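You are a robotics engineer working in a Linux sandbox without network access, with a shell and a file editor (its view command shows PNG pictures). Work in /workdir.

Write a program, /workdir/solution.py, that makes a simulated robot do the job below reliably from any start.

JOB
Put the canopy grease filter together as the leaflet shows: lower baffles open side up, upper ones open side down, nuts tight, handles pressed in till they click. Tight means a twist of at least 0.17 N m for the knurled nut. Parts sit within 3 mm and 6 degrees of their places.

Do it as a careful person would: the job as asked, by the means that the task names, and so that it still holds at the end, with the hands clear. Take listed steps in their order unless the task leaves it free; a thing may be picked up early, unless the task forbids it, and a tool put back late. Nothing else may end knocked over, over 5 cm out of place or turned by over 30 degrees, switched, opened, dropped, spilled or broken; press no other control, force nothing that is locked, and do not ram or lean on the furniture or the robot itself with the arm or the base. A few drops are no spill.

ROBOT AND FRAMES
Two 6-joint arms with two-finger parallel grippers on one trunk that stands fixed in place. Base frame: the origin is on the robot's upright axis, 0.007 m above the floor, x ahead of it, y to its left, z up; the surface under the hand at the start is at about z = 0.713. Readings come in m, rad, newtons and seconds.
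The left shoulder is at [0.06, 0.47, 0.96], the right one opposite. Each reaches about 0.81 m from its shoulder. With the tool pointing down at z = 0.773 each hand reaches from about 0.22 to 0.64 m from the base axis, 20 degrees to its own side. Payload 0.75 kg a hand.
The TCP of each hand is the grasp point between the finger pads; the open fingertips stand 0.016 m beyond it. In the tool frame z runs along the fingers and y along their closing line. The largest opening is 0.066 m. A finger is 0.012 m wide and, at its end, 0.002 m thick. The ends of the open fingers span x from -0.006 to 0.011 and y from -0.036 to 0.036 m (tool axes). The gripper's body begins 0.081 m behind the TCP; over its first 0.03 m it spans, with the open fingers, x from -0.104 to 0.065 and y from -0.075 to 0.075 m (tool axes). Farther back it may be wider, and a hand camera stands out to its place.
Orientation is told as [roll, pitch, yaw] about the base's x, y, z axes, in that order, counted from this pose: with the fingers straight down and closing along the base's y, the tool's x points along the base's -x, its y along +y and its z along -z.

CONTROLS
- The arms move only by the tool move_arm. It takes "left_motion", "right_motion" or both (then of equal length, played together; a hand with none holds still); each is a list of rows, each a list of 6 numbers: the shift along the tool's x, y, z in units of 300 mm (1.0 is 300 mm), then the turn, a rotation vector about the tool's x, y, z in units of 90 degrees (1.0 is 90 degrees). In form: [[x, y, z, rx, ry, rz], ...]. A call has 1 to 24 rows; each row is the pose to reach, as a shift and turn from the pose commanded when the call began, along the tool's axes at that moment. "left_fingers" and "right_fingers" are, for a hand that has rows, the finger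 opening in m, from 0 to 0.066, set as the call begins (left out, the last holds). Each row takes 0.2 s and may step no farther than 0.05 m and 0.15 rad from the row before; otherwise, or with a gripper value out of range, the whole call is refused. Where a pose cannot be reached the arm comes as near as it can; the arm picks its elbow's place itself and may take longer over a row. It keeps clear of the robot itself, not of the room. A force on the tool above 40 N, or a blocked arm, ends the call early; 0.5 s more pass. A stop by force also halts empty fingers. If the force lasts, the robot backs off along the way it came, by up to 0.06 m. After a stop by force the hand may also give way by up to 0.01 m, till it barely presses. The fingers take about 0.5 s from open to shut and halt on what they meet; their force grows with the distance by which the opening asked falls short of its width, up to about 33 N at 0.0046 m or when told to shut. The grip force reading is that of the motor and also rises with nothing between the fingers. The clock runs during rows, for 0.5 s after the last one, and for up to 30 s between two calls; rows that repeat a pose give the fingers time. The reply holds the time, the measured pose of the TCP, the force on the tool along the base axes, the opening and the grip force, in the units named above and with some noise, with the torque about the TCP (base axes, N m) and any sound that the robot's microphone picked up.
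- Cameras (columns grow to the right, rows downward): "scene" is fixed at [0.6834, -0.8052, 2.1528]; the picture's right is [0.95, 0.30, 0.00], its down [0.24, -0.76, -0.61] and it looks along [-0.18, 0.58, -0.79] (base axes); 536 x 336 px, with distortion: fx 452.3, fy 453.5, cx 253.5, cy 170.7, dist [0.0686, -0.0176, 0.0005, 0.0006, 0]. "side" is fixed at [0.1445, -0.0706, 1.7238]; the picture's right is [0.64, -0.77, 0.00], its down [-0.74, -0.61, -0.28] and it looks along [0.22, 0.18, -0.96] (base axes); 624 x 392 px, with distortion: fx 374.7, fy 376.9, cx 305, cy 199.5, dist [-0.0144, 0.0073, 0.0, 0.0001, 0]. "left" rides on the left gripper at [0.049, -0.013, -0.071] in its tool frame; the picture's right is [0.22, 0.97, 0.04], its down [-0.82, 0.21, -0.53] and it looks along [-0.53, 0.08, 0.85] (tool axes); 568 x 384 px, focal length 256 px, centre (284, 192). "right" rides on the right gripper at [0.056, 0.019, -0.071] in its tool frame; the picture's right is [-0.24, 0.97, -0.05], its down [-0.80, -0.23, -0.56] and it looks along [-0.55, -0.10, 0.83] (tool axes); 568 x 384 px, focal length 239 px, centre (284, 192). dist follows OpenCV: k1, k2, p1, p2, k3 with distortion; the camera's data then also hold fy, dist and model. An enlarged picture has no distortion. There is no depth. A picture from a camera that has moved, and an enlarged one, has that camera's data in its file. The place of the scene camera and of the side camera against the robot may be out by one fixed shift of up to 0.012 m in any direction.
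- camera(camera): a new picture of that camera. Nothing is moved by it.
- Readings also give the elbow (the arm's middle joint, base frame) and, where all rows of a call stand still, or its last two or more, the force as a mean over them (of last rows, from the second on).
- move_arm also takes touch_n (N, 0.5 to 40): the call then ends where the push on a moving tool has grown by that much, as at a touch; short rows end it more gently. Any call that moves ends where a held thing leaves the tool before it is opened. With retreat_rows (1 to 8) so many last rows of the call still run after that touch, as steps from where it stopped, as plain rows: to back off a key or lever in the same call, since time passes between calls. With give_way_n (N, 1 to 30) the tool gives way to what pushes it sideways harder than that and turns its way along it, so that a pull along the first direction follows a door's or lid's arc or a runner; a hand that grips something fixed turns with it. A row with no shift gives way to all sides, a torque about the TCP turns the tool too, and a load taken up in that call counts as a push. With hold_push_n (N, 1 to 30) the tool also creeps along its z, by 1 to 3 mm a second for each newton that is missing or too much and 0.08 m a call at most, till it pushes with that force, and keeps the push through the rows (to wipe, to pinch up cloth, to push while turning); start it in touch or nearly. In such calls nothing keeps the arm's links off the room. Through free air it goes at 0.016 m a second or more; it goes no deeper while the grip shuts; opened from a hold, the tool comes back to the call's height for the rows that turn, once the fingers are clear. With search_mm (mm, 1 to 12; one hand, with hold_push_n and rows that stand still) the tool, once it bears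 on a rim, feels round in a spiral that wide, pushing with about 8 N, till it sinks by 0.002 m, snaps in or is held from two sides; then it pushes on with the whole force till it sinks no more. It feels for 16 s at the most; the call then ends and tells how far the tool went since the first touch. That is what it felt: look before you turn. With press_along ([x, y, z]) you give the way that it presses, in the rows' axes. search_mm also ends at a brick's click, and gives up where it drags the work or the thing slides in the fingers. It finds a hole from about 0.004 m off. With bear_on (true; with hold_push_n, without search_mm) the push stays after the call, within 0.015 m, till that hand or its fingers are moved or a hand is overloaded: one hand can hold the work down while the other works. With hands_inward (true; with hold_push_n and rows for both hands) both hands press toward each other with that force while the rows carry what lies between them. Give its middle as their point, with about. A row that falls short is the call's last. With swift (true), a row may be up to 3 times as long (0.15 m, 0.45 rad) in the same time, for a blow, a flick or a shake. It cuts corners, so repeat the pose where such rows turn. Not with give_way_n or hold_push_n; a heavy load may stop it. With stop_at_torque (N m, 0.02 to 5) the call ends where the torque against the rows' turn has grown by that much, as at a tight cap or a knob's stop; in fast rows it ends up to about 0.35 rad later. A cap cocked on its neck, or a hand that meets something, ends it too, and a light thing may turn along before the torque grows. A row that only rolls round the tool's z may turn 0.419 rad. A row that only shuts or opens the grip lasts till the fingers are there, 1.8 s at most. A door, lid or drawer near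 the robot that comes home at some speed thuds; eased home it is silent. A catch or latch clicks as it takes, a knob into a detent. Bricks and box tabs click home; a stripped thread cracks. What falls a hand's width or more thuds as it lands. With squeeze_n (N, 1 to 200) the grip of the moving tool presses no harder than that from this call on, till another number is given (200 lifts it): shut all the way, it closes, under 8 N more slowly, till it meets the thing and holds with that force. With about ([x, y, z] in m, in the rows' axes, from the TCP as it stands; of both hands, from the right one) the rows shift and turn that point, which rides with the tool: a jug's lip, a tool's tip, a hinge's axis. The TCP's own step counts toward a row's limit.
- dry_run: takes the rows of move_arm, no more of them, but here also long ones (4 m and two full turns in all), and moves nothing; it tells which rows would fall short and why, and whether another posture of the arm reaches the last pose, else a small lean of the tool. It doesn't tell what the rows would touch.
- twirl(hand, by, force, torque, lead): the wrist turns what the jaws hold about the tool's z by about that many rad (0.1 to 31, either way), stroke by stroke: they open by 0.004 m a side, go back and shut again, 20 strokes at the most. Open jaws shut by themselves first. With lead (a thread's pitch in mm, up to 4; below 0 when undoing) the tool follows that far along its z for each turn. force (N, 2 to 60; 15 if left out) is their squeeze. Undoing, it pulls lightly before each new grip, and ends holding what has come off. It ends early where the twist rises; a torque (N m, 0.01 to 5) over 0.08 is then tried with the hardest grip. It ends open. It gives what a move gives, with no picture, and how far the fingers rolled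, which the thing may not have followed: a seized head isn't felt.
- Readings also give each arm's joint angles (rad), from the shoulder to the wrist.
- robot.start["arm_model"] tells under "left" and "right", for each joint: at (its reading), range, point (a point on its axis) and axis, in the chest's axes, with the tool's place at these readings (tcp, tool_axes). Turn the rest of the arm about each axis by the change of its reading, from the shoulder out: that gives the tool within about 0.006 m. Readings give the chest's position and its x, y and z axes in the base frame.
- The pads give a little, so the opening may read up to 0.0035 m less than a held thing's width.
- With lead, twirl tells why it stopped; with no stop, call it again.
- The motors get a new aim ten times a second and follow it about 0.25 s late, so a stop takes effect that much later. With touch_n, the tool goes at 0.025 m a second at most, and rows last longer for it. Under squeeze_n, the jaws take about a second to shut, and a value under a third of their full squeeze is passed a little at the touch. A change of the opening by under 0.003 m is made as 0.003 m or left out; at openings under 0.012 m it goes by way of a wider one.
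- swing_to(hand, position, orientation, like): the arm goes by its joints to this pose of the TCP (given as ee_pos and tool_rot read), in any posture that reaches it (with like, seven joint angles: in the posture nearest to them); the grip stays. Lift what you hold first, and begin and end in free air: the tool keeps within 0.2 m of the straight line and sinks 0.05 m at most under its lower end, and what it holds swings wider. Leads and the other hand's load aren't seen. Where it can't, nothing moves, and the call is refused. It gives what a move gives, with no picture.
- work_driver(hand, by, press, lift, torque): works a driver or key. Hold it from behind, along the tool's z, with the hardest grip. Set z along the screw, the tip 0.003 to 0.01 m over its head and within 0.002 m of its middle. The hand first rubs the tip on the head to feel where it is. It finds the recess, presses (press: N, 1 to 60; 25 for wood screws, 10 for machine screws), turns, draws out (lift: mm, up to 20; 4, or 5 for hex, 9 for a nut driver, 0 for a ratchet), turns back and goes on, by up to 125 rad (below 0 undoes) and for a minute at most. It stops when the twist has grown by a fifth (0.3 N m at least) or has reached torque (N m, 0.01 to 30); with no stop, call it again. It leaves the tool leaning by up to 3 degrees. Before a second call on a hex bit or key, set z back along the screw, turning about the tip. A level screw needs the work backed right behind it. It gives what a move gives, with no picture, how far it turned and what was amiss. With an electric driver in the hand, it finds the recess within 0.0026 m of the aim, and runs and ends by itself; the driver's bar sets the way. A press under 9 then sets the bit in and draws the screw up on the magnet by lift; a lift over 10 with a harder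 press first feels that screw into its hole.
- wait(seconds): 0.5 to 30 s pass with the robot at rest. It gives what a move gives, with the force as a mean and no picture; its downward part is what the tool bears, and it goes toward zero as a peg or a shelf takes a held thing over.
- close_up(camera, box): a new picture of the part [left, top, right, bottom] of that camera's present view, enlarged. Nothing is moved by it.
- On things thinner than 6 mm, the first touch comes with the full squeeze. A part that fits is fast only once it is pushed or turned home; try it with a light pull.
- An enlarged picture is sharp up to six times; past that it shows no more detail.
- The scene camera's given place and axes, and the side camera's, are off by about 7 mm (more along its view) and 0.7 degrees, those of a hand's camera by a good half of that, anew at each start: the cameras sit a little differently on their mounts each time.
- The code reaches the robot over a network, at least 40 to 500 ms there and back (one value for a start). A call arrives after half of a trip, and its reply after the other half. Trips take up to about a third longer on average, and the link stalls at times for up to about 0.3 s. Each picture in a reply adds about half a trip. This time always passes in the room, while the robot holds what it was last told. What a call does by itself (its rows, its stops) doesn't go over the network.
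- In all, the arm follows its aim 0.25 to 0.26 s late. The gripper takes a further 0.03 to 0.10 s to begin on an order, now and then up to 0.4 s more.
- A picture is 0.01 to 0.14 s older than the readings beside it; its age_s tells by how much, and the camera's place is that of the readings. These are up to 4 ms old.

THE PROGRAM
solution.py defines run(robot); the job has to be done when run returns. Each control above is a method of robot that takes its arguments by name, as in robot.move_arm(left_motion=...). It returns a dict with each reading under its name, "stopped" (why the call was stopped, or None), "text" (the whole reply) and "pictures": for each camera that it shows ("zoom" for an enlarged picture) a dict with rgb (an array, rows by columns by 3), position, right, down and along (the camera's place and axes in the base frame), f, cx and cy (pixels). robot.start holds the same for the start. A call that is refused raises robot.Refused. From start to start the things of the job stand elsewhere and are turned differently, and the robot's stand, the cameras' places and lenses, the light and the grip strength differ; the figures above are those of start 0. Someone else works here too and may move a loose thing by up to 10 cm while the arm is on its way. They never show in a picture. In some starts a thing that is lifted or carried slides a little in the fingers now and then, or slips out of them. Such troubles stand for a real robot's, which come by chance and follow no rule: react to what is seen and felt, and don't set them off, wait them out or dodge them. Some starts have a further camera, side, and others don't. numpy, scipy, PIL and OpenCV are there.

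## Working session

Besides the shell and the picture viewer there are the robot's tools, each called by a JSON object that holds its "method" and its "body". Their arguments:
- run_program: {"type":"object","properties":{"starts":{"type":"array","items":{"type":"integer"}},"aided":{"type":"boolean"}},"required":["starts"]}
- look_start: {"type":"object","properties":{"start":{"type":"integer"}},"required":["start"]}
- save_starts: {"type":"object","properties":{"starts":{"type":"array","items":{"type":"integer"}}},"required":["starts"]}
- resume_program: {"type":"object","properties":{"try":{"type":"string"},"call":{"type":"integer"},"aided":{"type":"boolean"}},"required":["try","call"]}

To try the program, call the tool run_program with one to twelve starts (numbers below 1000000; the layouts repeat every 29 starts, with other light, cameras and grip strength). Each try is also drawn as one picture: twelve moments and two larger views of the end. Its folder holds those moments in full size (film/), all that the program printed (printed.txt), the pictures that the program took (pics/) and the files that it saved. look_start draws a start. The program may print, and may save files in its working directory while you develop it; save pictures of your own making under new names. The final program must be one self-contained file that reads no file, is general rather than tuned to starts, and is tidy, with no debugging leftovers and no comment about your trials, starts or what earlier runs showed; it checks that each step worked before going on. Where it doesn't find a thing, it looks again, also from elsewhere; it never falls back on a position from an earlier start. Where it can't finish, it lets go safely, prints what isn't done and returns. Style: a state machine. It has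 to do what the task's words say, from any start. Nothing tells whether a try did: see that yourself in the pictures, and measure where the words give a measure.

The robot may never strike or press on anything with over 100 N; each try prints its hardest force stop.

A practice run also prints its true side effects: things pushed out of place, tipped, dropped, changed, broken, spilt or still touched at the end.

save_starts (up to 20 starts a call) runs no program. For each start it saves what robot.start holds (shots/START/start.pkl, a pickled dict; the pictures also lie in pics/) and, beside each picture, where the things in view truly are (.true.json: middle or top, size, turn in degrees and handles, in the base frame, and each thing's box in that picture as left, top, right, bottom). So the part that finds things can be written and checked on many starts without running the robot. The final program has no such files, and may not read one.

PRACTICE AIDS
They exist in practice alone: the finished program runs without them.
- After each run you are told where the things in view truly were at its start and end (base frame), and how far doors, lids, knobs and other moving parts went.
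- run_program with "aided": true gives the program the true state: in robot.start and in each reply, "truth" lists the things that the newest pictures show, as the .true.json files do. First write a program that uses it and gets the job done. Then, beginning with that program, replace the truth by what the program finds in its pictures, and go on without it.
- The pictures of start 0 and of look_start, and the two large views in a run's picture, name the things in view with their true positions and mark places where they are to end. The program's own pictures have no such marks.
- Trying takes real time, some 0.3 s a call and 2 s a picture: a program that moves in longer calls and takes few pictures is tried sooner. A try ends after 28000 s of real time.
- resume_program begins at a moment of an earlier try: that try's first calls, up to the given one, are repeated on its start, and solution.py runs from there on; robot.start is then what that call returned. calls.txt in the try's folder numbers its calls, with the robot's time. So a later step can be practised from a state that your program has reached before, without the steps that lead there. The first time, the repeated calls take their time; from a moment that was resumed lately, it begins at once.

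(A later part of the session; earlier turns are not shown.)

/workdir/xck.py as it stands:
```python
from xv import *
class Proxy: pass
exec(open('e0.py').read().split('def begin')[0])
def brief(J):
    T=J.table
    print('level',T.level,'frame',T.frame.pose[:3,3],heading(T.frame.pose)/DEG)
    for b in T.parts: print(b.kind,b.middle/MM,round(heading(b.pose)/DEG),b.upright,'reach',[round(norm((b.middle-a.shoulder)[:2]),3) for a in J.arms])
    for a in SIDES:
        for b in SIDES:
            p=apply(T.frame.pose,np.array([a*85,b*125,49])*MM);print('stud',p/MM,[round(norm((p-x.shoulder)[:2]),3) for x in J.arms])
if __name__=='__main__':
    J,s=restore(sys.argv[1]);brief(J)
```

```bash
cd /workdir && cat src/75_plan.py src/90_job.py
```

```text
# ---------------------------------------------------------------------------
# Choosing grasps. A grasp is the pose of the tool in the axes of the part.
# ---------------------------------------------------------------------------

# For each kind, in mm: where along it the fingertips may go, and how far below its top.
GRIPS = {"baffle": ((0, -10, 10, -22, 22), (10, 5)), "comb": ((0,), (10, 6)), "strip": ((0, -10, 10, -20, 20), (7,)),
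         "nut": ((0,), (9,)), "handle": ((0,), (10,)), "block": ((0, -15, 15), (8,))}
PITCHES = (0, -10, 10, -20, 20, -28, 28, -35, 35, -41, 41, -45, 45, -48)
ROLLS = (0, -8, 8, -15, 15, -21, 21)


def face_up(part):
    """The axis of a part that is nearest to upright."""
    if part.kind == "nut" and abs(part.pose[2, 2]) < 0.7:
        return np.eye(3)[1]
    return np.round(levelled(part.pose[:3, :3])[2])


def width_in(part, grasp):
    """How far apart the fingers stay in this grasp."""
    if part.kind == "handle":
        return 10 * MM
    return (part.shape.high - part.shape.low)[np.abs(grasp[:3, 1]).argmax()]


def grasps_for(part):
    """Grasps from above across the part's width, and what each costs."""
    offsets, depths = GRIPS[part.kind]
    up = face_up(part)
    disc = part.kind == "nut" and up[2] != 0
    yaws = np.arange(0, 360, 15 if disc else 180)
    offset, depth, *angles = np.array(list(itertools.product(offsets, depths, yaws, PITCHES, ROLLS))).T
    yaw, pitch, roll = np.array(angles) * DEG
    cost = (offset / 15) ** 2 + 0.1 * (max(depths) - depth) + 2 * pitch ** 2 + 40 * roll ** 2
    axes = np.c_[[1, 0, 0], cross(up, np.eye(3)[0]), up]
    low, high = part.shape.bulk[0]
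    _, width, height = np.abs((high - low) @ axes) / MM
    slant, skew = np.abs(np.sin([pitch, roll]))
    depth = np.minimum(depth + width / 2 * skew, height - 1 - 5 * slant - (width / 2 + 2) * skew)
    tips = np.c_[offset, 0 * offset, height / 2 - depth] * MM
    grasps = pose((low + high) / 2, axes) @ pose(tips, rot_z(yaw) @ rot_x(roll) @ rot_y(pitch) @ DOWN)
    holds = depth + 4 * slant - width / 2 * skew > 1.9
    grasps, cost = grasps[holds] @ pose(-TIP * [not disc, 1, 1]), cost[holds]
    if part.kind == "handle" and up[1] != 0:
        more = post_grasps(up)
        return np.r_[grasps, more], np.r_[cost, np.zeros(len(more))]
    return grasps, cost


def post_grasps(up):
    """Grasps on the posts of a lying handle that lean over its bar, so that the hand can stand it up."""
    grasps = []
    for side, lean in itertools.product(SIDES, np.array([30, 33, 36, 39]) * DEG):
        along = -np.cos(lean) * up - np.sin(lean) * UP
        ahead = np.sin(lean) * up - np.cos(lean) * UP
        tip = np.array([side * PIN_X, 0, 12 - 16 * lean]) * MM + 0.3 * MM * up
        grasps.append(pose(tip, np.c_[ahead, cross(along, ahead), along]) @ pose(-TIP))
    return np.array(grasps)


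def turned_seats(kind, seats):
    """Each seat in all the turns in which the part fits it."""
    turns = pose(rotation=rot_z(np.arange(0, 360, 45 if kind == "nut" else 180) * DEG))
    return np.concatenate([seat @ turns for seat in seats])


class Planner(Surveyor):
    def effort(self, arm, places, part, least=3 * MM, ignore=(), play=0.02):
        """What it costs to have the hand on a part at each of these poses; infinite where it can't be."""
        leeway = arm.leeway(places.reshape(-1, 4, 4)).reshape(places.shape[:-2])
        cost = np.where(leeway > play, np.maximum(0, 1 - leeway / 0.25), np.inf)
        if least is not None and np.isfinite(cost).any():
            width = arm.opening if arm.load else width_in(part, grasps_for(part)[0][0])
            room = self.table.clearance(places[np.isfinite(cost)], width, [*self.with_riders(part), *ignore])
            cost[np.isfinite(cost)] += np.where(room > least, 3 * np.maximum(0, 1 - room / (11 * MM)), np.inf)
        return cost

    def with_riders(self, part):
        """The part, and for the block the handles that stand in it."""
        return [part] + [handle for handle in self.table.of_kind("handle") if part.kind == "block"
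                         and handle.upright and part.distance(handle.core).max() < 25 * MM]

    def piled_on(self, part):
        """The loose parts that lie on this one."""
        return [other for other in self.table.parts if other not in self.with_riders(part) and not self.table.lies_flat(other)
                and part.distance(other.core - 8 * MM * UP).min() < min(MM, part.distance(other.core + 8 * MM * UP).min() - 4 * MM)]

    def obstacle(self, part):
        """The loose part to clear away so that this one can be taken."""
        grasps = grasps_for(part)[0]
        places = (part.pose @ grasps)[np.any([arm.leeway(part.pose @ grasps) > 0.02 for arm in self.arms], 0)]

        def room_without(other):
            ignore = self.with_riders(part) + self.with_riders(other)
            return self.table.clearance(places, width_in(part, grasps[0]), ignore).max() - 0.01 * norm(other.middle - part.middle)

        others = [other for other in self.table.parts if other not in self.with_riders(part) and len(places)]
        for other in self.piled_on(part) or sorted(others, key=room_without)[:-4:-1]:
            if not self.piled_on(other) and np.isfinite(self.best_grasp(other)[0]):
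                return other
        raise Trouble(f"no hand can get at the {part.kind}")

    def can_turn(self, arm, seats):
        """Whether the hand can turn right round on nuts at each of these poses."""
        tools = pose(seats[:, None, :3, 3] + 19 * MM * UP, rot_z(np.arange(12) * np.pi / 6) @ DOWN)
        able = arm.leeway(tools.reshape(-1, 4, 4)).reshape(-1, 12).max(1) > 0.12
        able[able] = self.table.room(carried(tools[able], HULL + 0.035 * HULL_OPENING)).min((1, 2)) > 8 * MM
        return able

    def seat_efforts(self, arm, part, grasps, seats):
        """For each of the seats and each grasp, what it costs to bring the part there."""
        table = self.table
        places = (table.frame.pose @ seats)[:, None] @ grasps
        if part.kind == "nut":
            centred = (grasps[:, 2, 2] < -np.cos(3.5 * DEG)) & (norm(carried(grasps, [TIP * UP])[:, 0, :2]) < 1.8 * MM)
            return np.where(self.can_turn(arm, table.frame.pose @ seats)[:, None] & centred, 0, np.inf)
        cost = np.full(places.shape[:2], np.inf)
        handiest = np.argsort(self.effort(arm, places, part, None), 0, "stable")[:max(2, 400 // len(grasps))]
        handiest = handiest, np.arange(len(grasps))
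        cost[handiest] = self.effort(arm, places[handiest], part, MM, [b for b in table.fitted if b.kind == "strip"],
                                     0.02 if part.kind == "baffle" else 0.05)
        return cost

    def best_grasp(self, part, seats=()):
        """The cost, arm and grasp to take a part with; one that doesn't reach a seat costs more."""
        grasps, cost = grasps_for(part)
        options = []
        for arm in self.arms:
            total = cost + self.effort(arm, part.pose @ grasps, part)
            usable = np.isfinite(total)
            if len(seats) and usable.any():
                total[usable] += np.minimum(self.seat_efforts(arm, part, grasps[usable], seats).min(0) + cost[usable], 7)
            options.append((total.min(), arm, grasps[total.argmin()]))
        return min(options, key=lambda option: option[0])

    def best_spot(self, arm, seats=(), up=None):
        """Where to put the load down: close by, and so that a hand can take it on to a seat."""
        part = arm.load
        spots, room = self.table.free_spots(part, face_up(part) if up is None else up)
        cost = self.effort(arm, spots @ arm.grasp, part, None) if len(spots) else np.zeros(0)
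        if not np.isfinite(cost).any():
            raise Trouble(f"there is no room to put the {part.kind} down")
        spots, room = spots[np.isfinite(cost)][:600], room[np.isfinite(cost)][:600]
        cost = self.effort(arm, spots @ arm.grasp, part) + 3 * norm(spots[:, :3, 3] - part.pose[:3, 3])
        cost += 2 * np.maximum(0, 1 - room / (18 * MM)) + 0.1 * np.abs(arm.inverse(spots @ arm.grasp) - arm.joints).max(1)
        if len(seats):
            grasps, onward = grasps_for(part)
            options = []
            for taker in self.arms:
                total = 2 * onward + self.seat_efforts(taker, part, grasps, seats).min(0)
                best = np.argsort(total)[:12]
                places = spots[:, None] @ grasps[best]
                pick = (self.effort(taker, places, part, None) + total[best]).argmin(1)
                options.append(self.effort(taker, places[np.arange(len(spots)), pick], part) + total[best][pick])
            cost += np.minimum(np.min(options, 0), 10 + 30 * norm(spots[:, :3, 3] - self.table.frame.middle))
        if not np.isfinite(cost.min()):
            raise Trouble(f"there is no room to put the {part.kind} down")
        print('spot', len(spots), round(cost.min(), 2), spots[cost.argmin(), :2, 3])  #dev
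        return spots[cost.argmin()]

    def best_pull(self, seats):
        """The arm, grasp on an upper baffle and shift that bring these studs in reach, and what is in the way."""
        table = self.table
        baffle = min((b for b in table.fitted if not b.upright), key=lambda b: norm(b.middle - table.frame.middle))
        grasps, cost = grasps_for(baffle)
        grasps, cost = grasps[cost < 0.6], cost[cost < 0.6]
        shifts = grid((-0.2, -0.25), (0.1, 0.25), 0, 0.01)
        for seat in table.frame.pose @ seats:
            shifts = shifts[np.any([self.can_turn(arm, pose(seat[:3, 3] + shifts + 0.015 * unit(seat[:3, 3] - arm.shoulder)))
                                    for arm in self.arms], 0)]
        shifts = shifts[table.room(table.frame.corners + shifts[:, None]).min(1) > 0.02]
        if not len(shifts):
            raise Trouble("the studs can't be brought in reach")
        swept = np.linspace(0.1, 1, 10)[:, None, None] * shifts[:, None, None]
        struck = np.array([table.beside_frame(part.skin - swept).min((1, 2)) < np.minimum(8 * MM, table.beside_frame(part.skin).min())
                           for part in table.parts])
        total = np.array([self.effort(arm, pose(shifts)[:, None] @ baffle.pose @ grasps, baffle, None)
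                          + self.effort(arm, baffle.pose @ grasps, baffle) + cost for arm in self.arms])
        total += (20 * norm(shifts) + 2 * struck.sum(0))[:, None]
        if not np.isfinite(total.min()):
            raise Trouble("no hand can pull the frame")
        arm, shift, grasp = np.unravel_index(total.argmin(), total.shape)
        return self.arms[arm], baffle, grasps[grasp], shifts[shift], list(itertools.compress(table.parts, struck[:, shift]))


# ---------------------------------------------------------------------------
# The job, as a state machine. Each state is a method that returns the next.
# ---------------------------------------------------------------------------

MOST_SETBACKS = 8


class Job(Fitter):
    def __init__(self, robot):
        super().__init__(robot)
        self.step = self.arm = self.part = self.seat = None
        self.setbacks = self.moves = 0

    def free_seats(self, step):
        return np.array([seat for seat in step.seats
                         if all(norm(seat[:3, 3] - taken[:3, 3]) > 3 * MM for taken in self.table.fitted.values())])

    @property
    def goals(self):
        """The poses in the frame at which a part of the present step may be let go."""
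        return pose(self.step.release * UP) @ turned_seats(self.step.kind, self.free_seats(self.step))

    def entered_seat(self, part):
        """The free seat in which a part lies, or into which it only has to be turned or pressed."""
        for seat in turned_seats(part.kind, self.free_seats(self.step)):
            misfit = self.misfit(part, seat)
            if norm(misfit[:, :2]).max() < 3 * MM and misfit[:, 2].max() < self.step.allowance and part.pose[2, 2] * seat[2, 2] > 0.98:
                return seat
        return None

    def prepare(self):
        self.find_frame()
        self.calibrate()
        self.survey()
        return self.choose

    def choose(self):
        table = self.table
        table.set_frame(table.frame.pose)
        self.step = next((step for step in STEPS if len(self.free_seats(step))), None)
        self.moves += 1
        if self.step is None or self.moves > 30:
            return self.finish
        for part in table.of_kind(self.step.kind):
            if self.entered_seat(part) is not None:
                self.part, self.seat = part, self.entered_seat(part)
                return self.regrip if part.kind in ("nut", "handle") else self.tick_off
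        strays = [part for part in table.parts if table.beside_frame(part.core).min() < 0]
        if strays and not any(map(self.wanted, strays)):
            self.part = min(strays, key=lambda part: part.kind != "block")
            return self.clear
        if self.step.kind == "nut" and not any(self.can_turn(arm, table.frame.pose @ self.goals).any() for arm in self.arms):
            return self.pull_frame
        parts = list(filter(self.wanted, strays or table.parts))
        if not parts:
            raise Trouble(f"there is no part left for the {self.step.name}")
        costs = [self.best_grasp(part, self.goals)[0] + 20 * bool(self.piled_on(part))
                 + 10 * (part.kind == "handle" and part.upright) for part in parts]
        self.part = parts[np.argmin(costs)]
        return self.fetch if min(costs) < 20 else self.make_room

    def wanted(self, part):
        return part.kind == self.step.kind and (part.kind != "baffle" or part.upright == (self.step.seats[0][2, 2] > 0))

    def make_room(self):
        self.part = self.obstacle(self.part)
        return self.clear

    def clear(self):
        cost, arm, grasp = self.best_grasp(self.part)
        print('== clear', self.part.kind, cost)  #dev
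        if self.piled_on(self.part) or not np.isfinite(cost):
            self.part = self.obstacle(self.part)
            cost, arm, grasp = self.best_grasp(self.part)
        self.take(arm, self.part, grasp)
        self.lift(arm)
        self.put_down(arm, self.best_spot(arm))
        return self.choose

    def pull_frame(self):
        table = self.table
        arm, baffle, grasp, shift, in_the_way = self.best_pull(self.free_seats(self.step))
        print('== pull', arm.name, shift / MM, [p.kind for p in in_the_way])  #dev
        if in_the_way:
            self.part = min(in_the_way, key=lambda part: part.kind != "block")
            return self.clear
        self.part = table.frame
        self.check_frame(self.hover(arm, baffle.pose @ grasp))
        self.grip(arm, baffle, grasp)
        start = arm.pose
        arm.move(shifted(start, shift - MM * UP), pace=0.006, rest=1)
        table.set_frame(arm.pose @ inv(start) @ table.frame.pose)
        self.let_go(arm)
        self.check_frame(self.look_at(table.frame.skin, arms=[arm]), doubt=spread([3, 3, 0.7], [0.2, 0.2, 3]))
        return self.choose

    def fetch(self):
        cost, self.arm, grasp = self.best_grasp(self.part, self.goals)
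        print('== fetch', self.step.name, round(cost, 2), self.arm.name, self.part.middle[:2], apply(grasp, TIP) / MM, grasp[:3, 2])  #dev
        self.take(self.arm, self.part, grasp)
        self.lift(self.arm)
        return self.bring

    def bring(self):
        arm, step, goals = self.arm, self.step, self.goals
        places = self.table.frame.pose @ goals
        cost = self.seat_efforts(arm, arm.load, arm.grasp[None], goals)[:, 0]
        cost += 0.1 * np.abs(arm.inverse(places @ arm.grasp) - arm.joints).max(1)
        cost += 3 * norm(places[:, :3, 3] - arm.tip) if step.kind == "nut" else -0.5 * norm(places[:, :3, 3] - arm.shoulder)
        if not np.isfinite(cost.min()):
            self.put_down(arm, self.best_spot(arm, goals))
            return self.choose
        self.seat = raised(goals[cost.argmin()], -step.release)
        {"baffle": self.lay_baffle, "nut": self.start_nut}.get(step.kind, self.thread_on)(arm, self.seat, step)
        if step.kind == "nut" or step.kind == "handle" and abs(apply(arm.grasp, TIP)[0]) < 15 * MM:
            return self.fasten
        self.let_go(arm)
        return self.inspect

    def inspect(self):
        """Looks how the part lies that was just let go in the frame."""
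        part, table = self.part, self.table
        DEV['tag'] = 'inspect'  #dev
        view = self.arm.look()
        self.check_frame(view)
        part.pose = table.frame.pose @ self.seat
        unknown = Unknown(part, spread([0.5, 0.5, 2], [2, 0.7, 0.2], part.pose[:3, :3]))
        share, _ = locate([tinted(view, part.kind)], [part], unknown, table.bodies, 500)
        print('inspect', round(share, 2), _, self.misfit(part, self.seat).ravel() / MM, part.pose[2, 1] / DEG)  #dev
        if share < 0.45 or self.entered_seat(part) is None:
            raise Trouble(f"the {part.kind} does not lie in its seat")
        return self.regrip if part.kind == "handle" else self.tick_off

    def regrip(self):
        """Takes hold of a nut or handle that stands in its seat but isn't fast yet."""
        part = self.part
        cost, self.arm, grasp = self.best_grasp(part, self.seat[None])
        if not np.isfinite(cost):
            raise Trouble(f"the {part.kind} can't be reached in its seat")
        self.take(self.arm, part, grasp)
        return self.fasten

    def fasten(self):
        if self.part.kind == "nut":
            self.tighten(self.arm, self.part, self.seat)
        elif not self.press(self.arm):
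            raise Trouble("the handle does not click")
        self.let_go(self.arm)
        return self.tick_off

    def tick_off(self):
        self.table.parts.remove(self.part)
        self.table.fitted[self.part] = self.seat
        self.setbacks = self.moves = 0
        return self.choose

    def after(self, trouble):
        """The state to go on with when a step has not worked."""
        print(f"Setback: {trouble}")
        self.setbacks += 1
        if self.setbacks > MOST_SETBACKS + 3:
            return self.report
        return self.free_hands if self.table.area is not None or self.setbacks > 3 else self.prepare

    def free_hands(self):
        for arm in self.arms:
            if arm.load and self.entered_seat(arm.load) is None:
                arm.rise(15 * MM)
                try:
                    spot = self.best_spot(arm)
                except Trouble:
                    self.unload(arm)
                else:
                    self.put_down(arm, spot)
            elif arm.tip[2] < self.table.level + 0.1:
                self.let_go(arm)
        return self.review if self.setbacks <= MOST_SETBACKS and self.table.area is not None else self.finish

    def guesses(self):
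        """Where a part may be without having fallen: in a free seat, or on its way into one."""
        step = self.step or STEPS[0]
        heights = np.arange(0, step.entry, 6 * MM) if step.kind != "baffle" else [0]
        return [Body(step.kind, self.table.frame.pose @ raised(seat, height)) for seat in self.free_seats(step) for height in heights]

    def review(self):
        """Looks anew at how things lie, round the last part worked on and then ever farther out."""
        table, views, part = self.table, [], self.part or self.table.frame
        if part in table.parts:
            table.parts.remove(part)
        points = grid(WORK_LOW + 0.04, WORK_HIGH - [0.08, 0.04], table.level + 0.02, 0.03)
        points = points[table.room(points) > 0]
        apart = norm((points[:, None] - part.skin)[..., :2]).min(1)
        DEV['tag'] = 'review'  #dev
        for reach in (0.05, 0.13, 0.25, 1, 1)[min(self.setbacks // 2, 3):]:
            near = points[apart < apart.min() + reach]
            self.sweep(views, near, self.arms, 5 + int(5 * reach), 2.5)
            print('review', reach, len(views))  #dev
            table.update(views, near.min(0)[:2] - 0.06, near.max(0)[:2] + 0.06, self.guesses())
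            if not any(map(table.missing, KIT)):
                break
        self.check_faces(views)
        return self.choose

    def finish(self):
        for arm in self.arms:
            self.park(arm)
        return self.report

    def report(self):
        undone = [f"{len(self.free_seats(step))} of the {step.name}" for step in STEPS if len(self.free_seats(step))]
        print("Not done: " + ", ".join(undone) if undone else "The filter is put together.")
```

```bash
cd /workdir && cat src/85_fit.py; cat dev_head.py dev_tail.py e0.py; cat ed.py lb.sh lg.sh
```

```text
# ---------------------------------------------------------------------------
# Fitting one part into the frame.
# ---------------------------------------------------------------------------

FULL_ROLL = 2.8
THREAD_PITCH = 1 * MM
TIGHT = 0.17
SPIRAL = np.array([min(0.3 + k / 16, 1, (22 - k) / 4) * rot_z(0.85 * k)[:, 0] for k in range(23)])


class Fitter(Handler):
    def check_frame(self, view, guide=None, doubt=spread([2.5, 2.5, 0.7], [0.2, 0.2, 0.9])):
        """Finds where the assembly stands as seen from this view, and most exactly the guide in it."""
        table = self.table
        unknown = Unknown(table.assembly, doubt)
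        share, count = locate([view], table.assembly, unknown, table.parts, 500)
        fine = Unknown(table.assembly, spread(0.5, [0.1, 0.1, 0.2]))
        fit([view], [guide or table.frame], [fine], table.bodies, (2, 1, 0.7))
        print('frame', round(share, 2), count, unknown.total / SC, fine.total / SC, np.array(agreement([view], [guide or table.frame], table.bodies)))  #dev
        if share < 0.36 or count < 60:
            raise Trouble("the frame is not where it was")

    def misfit(self, part, seat):
        """For each end of a part, how far it is from its seat, along the frame's axes."""
        ends = np.outer(SIDES, [part.shape.high[0] * (part.kind != "nut"), 0, 0])
        return apply(inv(self.table.frame.pose) @ part.pose, ends) - apply(seat, ends)

    def look_past(self, arm, place, targets):
        """Goes to the pose nearest to this one from which the load hides none of one of these groups of points."""
        shifts = grid((-0.13, -0.13), (0.13, 0.13), 0, 0.015)
        lens = copy.copy(arm.lens)
        lens.pose, lens.free = place @ arm.mount, arm.unmasked(arm.lens, arm.opening)
        back = arm.grasp @ inv(place)
        points = targets - shifts[:, None, None]
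        seen = lens.shows(lens.project(points), 25)
        seen &= ~arm.load.shape.hides(apply(back, points.reshape(-1, 3)), apply(back, lens.pose[:3, 3])).reshape(seen.shape)
        cost = (20 * (1 - seen.mean(2)) + 30 * norm(points - lens.pose[:3, 3]).mean(2)).min(1) + 20 * norm(shifts)
        cost += self.effort(arm, pose(shifts) @ place, arm.load, 8 * MM)
        cost[self.table.room(apply(inv(back), arm.load.shape.corners) + shifts[:, None]).min(1) < 10 * MM] = np.inf
        self.travel(arm, shifted(place, shifts[cost.argmin()] * np.isfinite(cost.min())))
        DEV['tag'] = 'past'  #dev
        return arm.look()

    def line_up(self, arm, guide=None, **options):
        """Finds the load and the assembly in one picture."""
        DEV['tag'] = 'over'  #dev
        view = arm.look()
        self.check_load(arm, view)
        self.check_frame(view, guide, **options)

    def height_over(self, arm, seat):
        """Looks how far over the seat the higher end of the load is."""
        print('lower', DEV['settle'], self.misfit(arm.load, seat).ravel() / MM, arm.push)  #dev
        DEV['tag'] = 'in'  #dev
        self.check_load(arm, arm.look())
        print('   in', self.misfit(arm.load, seat).ravel() / MM)  #dev
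        return self.misfit(arm.load, seat)[:, 2].max()

    def lay_baffle(self, arm, seat, step):
        """Dips one end of the baffle between its guides, slides it to the wall and lowers the other."""
        part, frame = arm.load, self.table.frame
        half, low = part.shape.high[0], step.entry / 4
        slope = (step.entry + 7 * MM - low) / (2 * half)
        stages = [(5, step.entry + 5 * MM, slope), (5, low, slope), (-2, low, slope), (-3.5, low, 0), (0, step.release, 0)]
        ways = []
        for end in SIDES:
            hinge = pose([end * half, 0, apply(seat, part.shape.corners)[:, 2].min()])
            ways.append([hinge @ pose([-end * back * MM, 0, height], rot_y(end * tilt)) @ inv(hinge) @ seat
                         for back, height, tilt in stages])
        first, *rest = min(ways, key=lambda way: self.effort(arm, frame.pose @ way[2:3] @ arm.grasp, part, 0)[0])
        self.travel(arm, frame.pose @ raised(first, 8 * MM) @ arm.grasp)
        for _ in range(4):
            self.line_up(arm)
            arm.move(frame.pose @ first @ arm.grasp, pace=0.006, rest=1)
            arm.settle(frame.pose @ first @ arm.grasp, (1.5, 1.5), apply(inv(arm.pose), part.core[[0, -1]]))
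            arm.move(*frame.pose @ rest @ arm.grasp, pace=0.003, rest=1)
            if self.height_over(arm, seat) < step.release + 5 * MM:
                return
            arm.move(raised(arm.pose, step.entry), frame.pose @ raised(first, 8 * MM) @ arm.grasp, pace=0.008, rest=1)
        raise Trouble("the baffle does not go in")

    def gone_in(self, arm, seat, step):
        """Whether both ends of the load have gone in; a handle's short pins are in once they are centred."""
        height = self.height_over(arm, seat)
        centred = arm.load.kind == "handle" and norm(self.misfit(arm.load, seat)[:, :2]).max() < 1.2 * MM
        return height < step.entry - (0.5 if centred else 2.5) * MM

    def find_holes(self, arm, seat, step):
        """Bears down lightly and, if need be, stirs; tells whether both ends have gone in."""
        touch = self.table.frame.pose @ raised(seat, step.entry - MM) @ arm.grasp
        arm.touch_down(touch, 5 * MM)
        for radius in (1.5 * MM, 2.5 * MM):
            if self.gone_in(arm, seat, step):
                return True
            if np.ptp(self.misfit(arm.load, seat)[:, 2]) > 10 * MM:
                return False
            arm.move(*arm.dipped(pose(radius * SPIRAL) @ touch, 5 * MM), rest=1)
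        return self.gone_in(arm, seat, step)

    def sink(self, arm, seat, step):
        """Takes the load down its guides in stages, as far as it goes freely."""
        for height in np.arange(step.release, step.entry - 8 * MM, 7 * MM)[::-1]:
            arm.move(self.table.frame.pose @ raised(seat, height) @ arm.grasp, pace=0.004, rest=1)
            print('sink', self.misfit(arm.load, seat).ravel() / MM, arm.push)  #dev
            if self.misfit(arm.load, seat)[:, 2].mean() > height + 5 * MM or arm.push > BEARING:
                return arm.move(arm.pose)
            arm.catch_up(0.4)

    def thread_on(self, arm, seat, step):
        """Lowers a comb or strip over its two studs, or a handle's pins into their holes."""
        table, part = self.table, arm.load
        guide, span, level = table.frame, STUD_Y, step.entry
        if part.kind == "handle":
            strips = [body for body in table.fitted if body.kind == "strip"]
            guide, span, level = min(strips, key=lambda body: norm((table.fitted[body] - seat)[:3, 3])), PIN_X, 0
        marks = np.array([[(end * span + x, y, level / MM) for x in (-12, 12) for y in (-12, 0, 12)] for end in SIDES]) * MM
        for _ in range(4):
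            table.set_frame(table.frame.pose)
            above = table.frame.pose @ raised(seat, step.entry + 16 * MM) @ arm.grasp
            self.check_frame(self.look_past(arm, above, apply(table.frame.pose @ seat, marks)), guide)
            arm.move(*self.route(arm, table.frame.pose @ raised(seat, step.entry + 12 * MM) @ arm.grasp), rest=1)
            self.line_up(arm, guide, doubt=spread([0.6, 0.6, 0.4], [0.1, 0.1, 0.25]))
            if self.find_holes(arm, seat, step):
                return self.sink(arm, seat, step)
            arm.rise(step.entry + 10 * MM - self.misfit(part, seat)[:, 2].min())
            if arm.leeway(table.frame.pose @ raised(seat, step.release) @ arm.grasp) < 0:
                break
        raise Trouble(f"the {part.kind} does not go in")

    def start_nut(self, arm, seat, step):
        """Sets the nut on its stud, turns it, and tries with a light pull whether the thread has taken."""
        frame, nut = self.table.frame, arm.load

        def over(height):
            tool = pose(apply(frame.pose, seat[:3, 3]), DOWN)
            tool = tool @ pose(rotation=rot_z(-FULL_ROLL - arm.inverse(tool)[5]))
            return shifted(tool, height * UP - tool[:3, :3] @ inv(arm.grasp)[:3, 3])

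        self.travel(arm, over(step.entry + 24 * MM))
        for _ in range(4):
            DEV['tag'] = 'over'  #dev
            self.check_frame(arm.look())
            view = arm.look(apply(frame.pose, seat[:3, 3]) + 20 * MM * UP, 2.0)
            self.check_load(arm, view)
            self.check_frame(view, doubt=spread(0.4, 0.1))
            if not np.isfinite(self.seat_efforts(arm, nut, arm.grasp[None], seat[None]).min()):
                raise Trouble("the nut sits askew in the fingers")
            arm.touch_down(over(step.entry), 4.5 * MM)
            print('on', DEV['settle'], self.misfit(nut, seat)[0] / MM, arm.push)  #dev
            arm.roll(2 * FULL_ROLL)
            print('rolled', self.misfit(nut, seat)[0] / MM)  #dev
            at_rest = arm.pose
            arm.move(arm.dipped(at_rest, -8 * MM), pace=0.004, rest=1)
            print('pulled', self.misfit(nut, seat)[0] / MM, arm.push)  #dev
            DEV['tag'] = 'in'  #dev
            view = arm.look(nut.middle, 1.5)
            self.check_load(arm, view)
            self.check_frame(view)
            print('seen', self.misfit(nut, seat)[0] / MM)  #dev
            *aside, height = self.misfit(nut, seat)[0]
            if norm(aside) < 2 * MM and height < step.allowance:
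                return arm.move(at_rest)
            arm.roll(-FULL_ROLL - 0.1 - arm.joints[5])
            arm.move(raised(arm.pose, 10 * MM), over(step.entry + 24 * MM), pace=0.005, rest=1)
        raise Trouble("the nut does not take the thread")

    def regrip_nut(self, arm, nut, seat, aside=0.0):
        """Opens the hand, turns it back and takes the nut again, so far aside of the tool's axis."""
        frame = self.table.frame
        arm.move(raised(arm.pose, MM), rest=1, fingers=34 * MM)
        arm.roll(-FULL_ROLL - arm.joints[5])
        DEV['tag'] = 'nut'  #dev
        view = arm.look(nut.middle, 1.5)
        self.check_frame(view, doubt=spread([1.5, 1.5, 0.4], [0.1, 0.1, 0.7]))
        nut.pose = pose([*apply(frame.pose, seat[:3, 3])[:2], nut.pose[2, 3]])
        unknown = Unknown(nut, spread([1, 1, 0.8], 0.1))
        share, _ = locate([view], [nut], unknown, tries=500)
        print('nut', round(share, 2), unknown.total[:3] / MM, self.misfit(nut, seat)[0] / MM)  #dev
        if share < 0.4:
            raise Trouble("the nut is not on its stud")
        place = pose(nut.pose[:3, 3] + (TIP[2] + 3 * MM) * UP, levelled(arm.pose[:3, :3])) @ pose([-aside, 0, 0])
        arm.settle(place, (1, 1.2), tries=3)
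        arm.move(rest=1, fingers=0)
        if abs(arm.opening - 22 * MM) > 2.5 * MM:
            raise Trouble("the nut is not between the fingers")

    def pull_tight(self, arm, friction):
        """Turns on in small steps; tells whether the twist has risen well past what is asked."""
        twists = []
        while arm.joints[5] < FULL_ROLL + 0.1 and len(twists) < 20:
            arm.roll(0.035)
            twists.append(arm.twist - friction)
            if np.greater(twists, 1.55 * TIGHT).sum() > 1 or np.greater(twists, 1.2 * TIGHT).sum() > 5:
                print('tight', np.array(twists), friction, arm.opening)  #dev
                return True
        print('loose', np.array(twists), friction)  #dev
        return False

    def tighten(self, arm, nut, seat):
        """Runs the nut down stroke by stroke, slowly toward the end, and pulls it tight in the middle of the pads."""
        arm.load, frictions = None, []
        for _ in range(16):
            self.regrip_nut(arm, nut, seat)
            turns_left = self.misfit(nut, seat)[0, 2] / THREAD_PITCH
            arm.roll(0.2)
            frictions.append(arm.twist)
            friction = np.clip(np.median(frictions), 0.05, 0.15)
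            if arm.twist > friction + 0.1 or arm.roll(2 * FULL_ROLL - 0.2, 0.4 if turns_left > 2.5 else 0.12, stop_at_torque=0.1):
                self.regrip_nut(arm, nut, seat, 0.8 * TIP[0])
                if self.pull_tight(arm, friction):
                    loosen_test(self, arm, nut, seat, friction)  #dev
                    if min(turns_left, self.misfit(nut, seat)[0, 2] / THREAD_PITCH) > 3.5:
                        raise Trouble("the nut binds before it is down")
                    return
            else:
                nut.pose = raised(nut.pose, -0.8 * THREAD_PITCH)
        raise Trouble("the nut does not come tight")

    def press(self, arm):
        """Presses down harder and harder till something snaps in; tells whether it did."""
        start = place = arm.pose
        while not any("snap" in sound or "click" in sound for sound in arm.sounds):
            if arm.push > 33 or start[2, 3] - place[2, 3] > 40 * MM:
                arm.move(start, pace=0.006)
                return False
            place = shifted(place, (start - arm.pose)[:3, 3] * [0.7, 0.7, 0] - 2.5 * MM * UP)
            arm.move(place, pace=0.002, rest=1)
            st(arm, arm.sounds)  #dev
        arm.move(raised(start, -MM), pace=0.006)
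        return True
import os
os.environ['OPENBLAS_NUM_THREADS'] = '1'
import builtins, pickle, time, traceback
import numpy as np
np.set_printoptions(precision=2, suppress=True, linewidth=200)
SC = np.array([.001] * 3 + [np.pi / 180] * 3)
DEV = dict(n=0, log=None, view=None, bodies=lambda: [], snaps=[], calls=[])
def print(*a):
    if DEV['log'] is None: return builtins.print(*a)
    builtins.print(DEV['n'], *a, file=DEV['log'], flush=True)


class Proxy:
    def __init__(s, robot):
        DEV['robot'] = robot
    def __getattr__(s, name):
        if name.startswith('__'): raise AttributeError(name)
        f = getattr(DEV['robot'], name)
        if name in ('start', 'Refused'): return f
        def call(**kw):
            snap()
            r = f(**kw); DEV['n'] += 1
            DEV['calls'].append((DEV['n'], name, kw, {k: v for k, v in r.items() if k != 'pictures'}))
            extra = [l for l in r['text'].split('\n')[1:] if not l.startswith(('left_', 'right_', 'chest', 't:', 'left joint', 'right joint'))]
            if name != 'close_up' and (r['stopped'] or 'heard' in r): print('  <', name, (r['stopped'] or '')[:75], r.get('heard', ''))
            return r
        return call
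_close_up = close_up
def close_up(*a):
    DEV['view'] = v = _close_up(*a); v.n = DEV['n']; return v
def snap():
    v = DEV['view']
    if v is not None:
        DEV['snaps'].append(dict(n=v.n, pose=v.pose, free=np.packbits(v.free[::4, ::4], 1), cam=v.arm.name if hasattr(v, 'arm') else 'fixed', bodies=[(b.kind, b.pose) for b in DEV['bodies']()], tag=DEV.get('tag')))
    DEV['view'] = None
def dump():
    pickle.dump(dict(snaps=DEV['snaps'], calls=DEV['calls'], data=DEV.get('data')), open('rec.pkl', 'wb'))
def run(robot):
    DEV['log'] = open('log.txt', 'w'); t = time.time()
    try: main(Proxy(robot))
    except Exception:
        print(traceback.format_exc()); builtins.print(traceback.format_exc()[-350:])
    snap(); dump(); builtins.print('calls', DEV['n'], 'real', int(time.time() - t), 'cpu', int(time.process_time()))
RESUME = None
def checkpoint(J, state):
    J.views = []
    for a in J.arms: a.masks = {}; a.lens.rgb = a.lens.tone = None
    keep = [(b, b.shape) for b in J.table.bodies]
    for b, _ in keep: b.shape = None
    os.makedirs('ck', exist_ok=True)
    class P(pickle.Pickler):
        def persistent_id(s, o):
            if isinstance(o, type) and o.__name__ in globals() and globals()[o.__name__] is o and o.__module__ == Job.__module__: return o.__name__
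    import gzip
    P(gzip.open('ck/%d.pkl' % (DEV['n'] + DEV.get('n0', 0)), 'wb', 1)).dump((J, state.__name__))
    for b, s in keep: b.shape = s
def restore(f):
    import gzip
    class U(pickle.Unpickler):
        def persistent_load(s, n): return type('S', (), dict(__new__=lambda c, *a: object.__new__(c))) if n == 'Step' else globals()[n]
    J, name = U(gzip.open(f)).load()
    for b in J.table.bodies: b.shape = SHAPES[b.kind]
    DEV['J'] = J
    J.step = next((s for s in STEPS if len(J.free_seats(s))), None)
    for a in J.arms: a.__dict__.setdefault('sounds', [])
    DEV['bodies'] = lambda: J.table.bodies; DEV['n0'] = int(f.split('/')[-1][:-4])
    return J, getattr(J, name)
def begin(robot):
    if robot.start['t'] > 1: return restore(open('/workdir/resume.txt').read().strip())
    J = DEV['J'] = Job(robot); return J, J.prepare
def st(arm, t=''):
    r = arm.reply; n = arm.name
    print(t, 'tip', apply(inv(DEV['J'].table.frame.pose) @ arm.pose, [0, 0, .016]) / MM, 'F', r[n + '_ft_force'], 'T', r[n + '_wrist_torque'], 'w', r[n + '_grip_width'], r[n + '_grip_force'], 'roll', round(arm.readings[5], 2))
def begin(robot):
    if robot.start['t'] > 1:
        best = None
        for f in open('/workdir/resume.txt').read().split():
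            J, s = restore(f)
            d = sum(norm(a.forward(a.readings)[:3, 3] - robot.start[a.name + '_ee_pos']) for a in J.arms)
            if best is None or d < best[0]: best = d, f
        print('resume', best)
        return restore(best[1])
    J = DEV['J'] = Job(robot); return J, J.prepare
def loosen_test(J, arm, nut, seat, friction):
    if not DEV.get('loosen'): return
    DEV['loosen'] -= 1
    J.regrip_nut(arm, nut, seat, 0.8 * TIP[0])
    for sign, count in ((1, 30), (-1, 8)):
        T = []; q = arm.joints[5]
        for k in range(count):
            arm.roll(0.05 if sign > 0 else -0.02); T.append((arm.twist, arm.joints[5] - q))
        print('test', sign, np.array(T).T)
    J.pull_tight(arm, friction)
import glob
def F(n): return glob.glob(f'src/{n}_*.py')[0] if isinstance(n,int) else n
def sub(f,a,b):
    f=F(f);s=open(f).read(); assert s.count(a)==1,(f,s.count(a),a); open(f,'w').write(s.replace(a,b))
def redef(f,name,new):
    """replace a def (by its first line's start) with new text"""
    f=F(f);L=open(f).read().split('\n');i=[k for k,l in enumerate(L) if l.lstrip().startswith('def %s('%name)];assert len(i)==1,(name,i);i=i[0]
    ind=len(L[i])-len(L[i].lstrip());j=i+1
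    while j<len(L) and (not L[j].strip() or len(L[j])-len(L[j].lstrip())>ind): j+=1
    k=j
    while not L[j-1].strip(): j-=1
    L[i:(j if new else k)]=new.strip('\n').split('\n') if new else [];open(f,'w').write('\n'.join(L))
# brief log
awk -v a=$2 -v b=$3 '$1>=a && $1<=b && $2!="frame" && $2!="load" && !($2=="nut" && $4~/\[/) && $2!="on" && $2!="rolled" && $2!="pulled" && $2!="lower"' runs/$(echo $1 | sed 's/\//_start/')/log.txt | sed 's/array//g; s/  */ /g' | cut -c1-${4:-130}
# lg.sh run from to
awk -v a=$2 -v b=$3 '$1+0>=a && $1+0<=b' runs/$1/log.txt | cut -c1-${4:-150}
```

View /workdir/start0/pics/000_side.png

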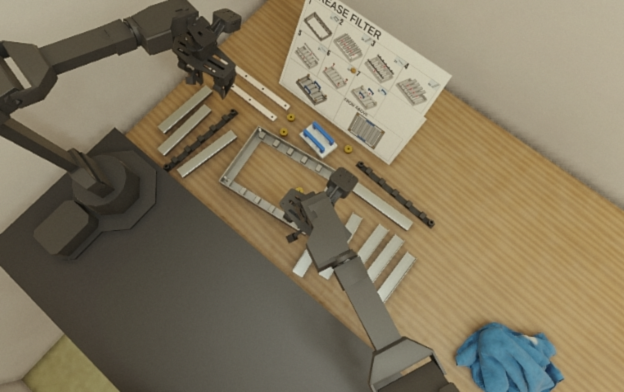

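```bash
cd /workdir && cp -r src old/src_028 && for i in 0 1 2 3 4 5 6 8 9 11 13 15; do echo "== $i"; cat runs/028_start$i/printed.txt | cut -c1-700; done; cat sv.py xpl.py xrev.py
```

```text
== 0
260 comb is not between the fingers; 403 e is no part left for the upper baffles; 426 e is no part left for the upper baffles; 447 e is no part left for the upper baffles; 536 strip does not lie in its seat; 570 strip does not lie in its seat; 605 strip does not lie in its seat; 642 strip does not lie in its seat; 685 strip does not lie in its seat
FITTED 12
calls 685 real 1398 cpu 193
== 1
108 baffle is not where it was; 135 DROP baffle; 306 DROP nut; 357 nut is not between the fingers
FITTED 4
calls 705 real 1220 cpu 129
== 2
144 DROP baffle; 212 baffle is not where it was; 434 and can get at the strip; 448 and can get at the strip; 459 and can get at the strip; 470 and can get at the strip; 485 and can get at the strip
FITTED 12
calls 485 real 978 cpu 134
== 3
627 nut sits askew in the fingers
FITTED 15
calls 1089 real 1876 cpu 51
== 4
154 baffle is not where it was; 247 comb does not lie in its seat; 311 comb does not lie in its seat; 350 comb does not lie in its seat; 500 strip does not lie in its seat; 552 strip does not lie in its seat; 597 handle is not between the fingers; 623 DROP handle; 659 strip does not lie in its seat
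FITTED 19
calls 1189 real 2977 cpu 199
== 5
313 DROP baffle; 363 baffle is not where it was; 399 baffle is not between the fingers; 439 e is no part left for the upper baffles; 454 and can get at the baffle; 541 e is no part left for the upper baffles; 557 and can get at the baffle
FITTED 10
calls 1060 real 2193 cpu 494
== 6
243 comb does not lie in its seat; 357 DROP baffle; 506 DROP nut; 577 DROP nut; 698 DROP nut; 849 DROP nut; 969 DROP nut; 1175 handle is not where it was
FITTED 16
calls 1498 real 2883 cpu 151
== 8
414 strip does not lie in its seat; 905 handle is not between the fingers; 948 handle does not click; 1042 handle does not show in the fingers; 1061 handle is not where it was; 1083 handle is not between the fingers; 1105 handle is not between the fingers; 1123 handle is not where it was
FITTED 18
calls 1123 real 2766 cpu 100
== 9
192 baffle is not where it was
FITTED 10
calls 880 real 1274 cpu 46
== 11
80 baffle is not where it was; 206 baffle is not where it was; 338 baffle is not where it was; 393 handle is not between the fingers; 411 left arm stopped in row 1 (left hand): t
FITTED 9
calls 809 real 1379 cpu 104
== 13
107 DROP baffle; 162 baffle is not where it was; 427 strip does not lie in its seat; 462 strip does not lie in its seat; 695 DROP nut; 734 DROP nut; 917 nut is not between the fingers; 1015 e is no part left for the nuts; 1102 e is no part left for the nuts; 1143 nut is not between the fingers; 1518 DROP block
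FITTED 16
calls 1518 real 3717 cpu 773
== 15
342 DROP baffle; 475 nut sits askew in the fingers; 597 DROP nut
FITTED 19
calls 1099 real 2751 cpu 77
from xv import *
# sv.py cols scale run:n,n,.. run:a-b[:tag] ... [x]
ims=[]
for a in sys.argv[3:]:
  if a=='x': continue
  r,ns,*tag=a.split(':');r=r.replace('/','_start')
  for s in record(r)['snaps']:
    if any((int(n.split('-')[0])<=s['n']<=int(n.split('-')[-1])) for n in ns.split(',')) and (not tag or s['tag'] in tag[0].split(',')): ims.append(draw(loadview(r,s),[Body(*b) for b in s['bodies']] if 'x' not in sys.argv else [],f"{r[4:]} {s['n']} {s['tag']}"))
tile(ims[:24],'tmp/a.png',int(sys.argv[1]),float(sys.argv[2]))
from xck import *
def ck(a):
    r,n=a.replace('/','_start').split(':');ns=sorted(int(f.split('/')[-1][:-4]) for f in glob.glob(f'runs/{r}/ck/*.pkl'))
    n=min(ns,key=lambda k:abs(k-int(n)));return restore(f'runs/{r}/ck/{n}.pkl')[0],n
def planpic(J,text,s=0.62):
    T=J.table;im=np.full((int(700*s),int(1000*s),3),255,np.uint8)
    px=lambda p:np.int32(np.c_[(0.7-np.asarray(p)[:,1])*1000*s,(0.85-np.asarray(p)[:,0])*1000*s]*8)
    col=dict(frame=(0,0,0),baffle=(0,150,0),comb=(150,0,150),strip=(255,0,0),nut=(200,150,0),handle=(0,0,255),block=(120,120,120))
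    for b in T.bodies:
        if b in T.fitted and b.kind!='nut': continue
        cv2.polylines(im,[cv2.convexHull(px(b.corners))],True,col[b.kind] if b.upright or b.kind!='baffle' else (0,190,220),1 if T.lies_flat(b) else 2,16,3)
    cv2.polylines(im,[px(apply(T.wall,[(-1,0,0),(1,0,0)])),px(apply(T.leaflet,[(-.21,0,0),(.21,0,0)]))],False,(255,128,0),1,16,3)
    cv2.polylines(im,[px(T.area)],True,(220,220,220),1,16,3)
    for a in J.arms: cv2.circle(im,tuple(px([a.shoulder])[0].tolist()),int(594*s*8),(220,220,255),1,16,3)
    cv2.putText(im,text,(3,15),0,0.5,(255,0,255),1);return im
if __name__=='__main__':
    ims=[]
    for a in sys.argv[1:]:
        J,n=ck(a);ims.append(planpic(J,a.split(':')[0]+' %d %s'%(n,J.step.name)))
        print(a,J.step.name,[((p.middle[:2]*1000).round().tolist(),round(J.best_grasp(p,J.goals)[0],1)) for p in J.table.parts if J.wanted(p)])
    tile(ims,'tmp/a.png',2,1)
from xck import *
from t14 import ortho
def cases(pat):
    out=[]
    for d in sorted(glob.glob('runs/'+pat)):
        r=d.split('/')[1]
        sn=record(r)['snaps']
        for n in sorted(int(f.split('/')[-1][:-4]) for f in glob.glob(d+'/ck/*.pkl')):
            if restore(f'{d}/ck/{n}.pkl')[1].__name__=='review': out.append((r,n))
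    return out
def case(r,n,stage=0):
    J,s=restore(f'runs/{r}/ck/{n}.pkl')
    L=[l.split() for l in open(f'runs/{r}/log.txt')];L=[l for l in L if len(l)>3 and l[1]=='review' and int(l[0])>n]
    end=int(L[stage][0])
    vs=[loadview(r,s) for s in record(r)['snaps'] if n<s['n']<=end]
    T=J.table;part=J.part or T.frame
    if part in T.parts: T.parts.remove(part)
    reach=float(L[stage][2])+.06
    return J,vs,np.maximum(part.skin.min(0)[:2]-reach,WORK_LOW),np.minimum(part.skin.max(0)[:2]+reach,WORK_HIGH)
def plan(J,vs,new,text,c=None,half=.19,res=.001):
    T=J.table;c=(J.part or T.frame).middle if c is None else c
    z=np.mean([b.middle[2] for b in new]) if new else T.level+.015
    im,px=ortho(vs,z,c[:2]-half,c[:2]+half,res)
    for b in T.bodies:
        if b in new or b not in T.fitted:
            for p in px(b.corners): cv2.circle(im,tuple(p.tolist()),2 if b in new else 1,(255,0,0) if b in new else (0,255,0),-1)
    cv2.putText(im,text,(3,15),0,0.5,(255,0,255),1);return im[:int(2*half/res),:int(2*half/res)]
if __name__=='__main__':
    C=[]
    for a in sys.argv[1:]: C+=[(a.split(':')[0].replace('/','_start'),int(a.split(':')[1]))] if ':' in a else cases(a.replace('/','_start'))
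    ims=[]
    for r,n in C:
        print('#',r,n);J,vs,lo,hi=case(r,n);old=list(J.table.parts);t=time.time();J.table.update(vs,lo,hi,J.guesses());print('%.0f s'%(time.time()-t))
        ims.append(plan(J,vs,[b for b in J.table.parts if b not in old],f'{r} {n}'))
    tile(ims,'tmp/a.png',4,1)
```

```bash
cd /workdir && sh lb.sh 028/0 245 470 120 | grep -v "^[0-9]* *in \|sink"
```

```text
249 inspect 0.8 406 [ 0.73 0.81 0.88 0.27 0.81 -0.69] -0.7754884923601161
249 == fetch combs 6.13 right [ 0.55 -0.06] [ 0. 0. 12.] [ 0.66 0. -0.75]
252 confirm comb 0.7 [ -2.87 -10.26 -0.98 0.35 0.06 0.6 ]
259 take right comb room 12.7 (1, ([1.15, 1.56])) (2, ([1.71, 2.78])) w 0.0 -4.5 [ 1.36 0.72 5.01 0.34 -0.4 0.11]
260 Setback: the comb is not between the fingers
280 review 0.05 5
280 confirm handle 0.82 [-0.5 0.75 -0.05 -0.24 1.98 -0.4 ]
280 guesses [0.45 0.43 0. 0. 0. 0. ]
280 found comb [ 541.85 -138.55 8.44] -92 [0. 0. 1.]
280 comb 0.73 | 0.48/0.37
280 flip [ 0.5 -0.05 0.72] [0.1]
306 == fetch combs 6.22 right [ 0.54 -0.14] [ 0. 0. 12.] [-0.66 0. -0.75]
308 confirm comb 0.72 [-1.25 -0.96 -0.98 0.24 -0.08 0.23]
311 take right comb room 7.9 (0, ([1.05, 0.25])) (0, ([2.69, 0.27])) w 17.2 2.1 [-1.99 0.75 0.32 0.24 0.33 -0.13]
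340 inspect 0.71 289 [-1.33 0.04 0.38 -0.5 0.04 0.05] -0.22483717341422815
340 == fetch upper baffles 1.12 left [0.29 0.42] [0. 0. 5.3] [-0.17 0. 0.98]
343 confirm baffle 0.9 [ 1.57 0.04 -1.08 0.11 -0.24 0.05]
347 take left baffle room 15.8 (1, ([2.01, 0.94])) (0, ([2.01, 0.94])) w 29.4 4.3 [ 1.28 -1.23 -0.98 -0.03 -0.64 0.31]
361 inspect 0.86 229 [-0.02 -0.57 1.82 -0.03 -1.13 0.07] 0.6457989887909547
361 == fetch upper baffles 1.12 left [0.3 0.53] [0. 0. 5.3] [0.17 0. 0.98]
363 confirm baffle 0.87 [ 1.16 0.33 -1.59 0.4 -0.16 -0.02]
368 take left baffle room 11.2 (2, ([1.62, 0.72])) (0, ([1.9 , 0.76])) w 29.4 6.3 [ 1.27 -1.92 0.82 -0.12 -0.39 -0.09]
379 inspect 0.88 156 [-0.02 1.06 0.08 -0.02 0.49 0.79] 0.14353825882084953
379 == fetch upper baffles 3.2 left [0.35 0.57] [ 0. 0. 10.63] [-0. 0.14 0.99]
381 confirm baffle 0.84 [ 0.74 0.84 -0.33 0.01 -0.07 -0.09]
385 take left baffle room 15.8 (1, ([1.07, 2.06])) (0, ([1.2 , 0.65])) w 30.0 11.6 [-0.63 0.84 -0.37 0.23 0.03 0.13]
403 inspect 0.88 214 [ 0.04 -0.17 -0.62 0.04 -0.03 -1.75] -0.039887361266380796
403 Setback: there is no part left for the upper baffles
416 review 0.05 5
416 follow 0.7 [-0.19 -0.29 0.18 0.25 0.09 0.02]
426 Setback: there is no part left for the upper baffles
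437 review 0.13 5
437 follow 0.7 [ 0.24 -0.29 0.15 0.16 0.07 0.02]
447 Setback: there is no part left for the upper baffles
457 review 0.13 5
457 follow 0.74 [-0.45 0.7 0.07 0.16 -0.06 -0.09]
468 flip [ 0.5 -0.05 0.72] [0.09]
468 == fetch upper baffles 5.8 left [ 0.5 -0.05] [0. 0. 7.77] [ 0.57 -0.11 0.81]
```

```bash
cd /workdir && python sv.py 3 0.75 028/0:252-280
```

```text
(no output)
```

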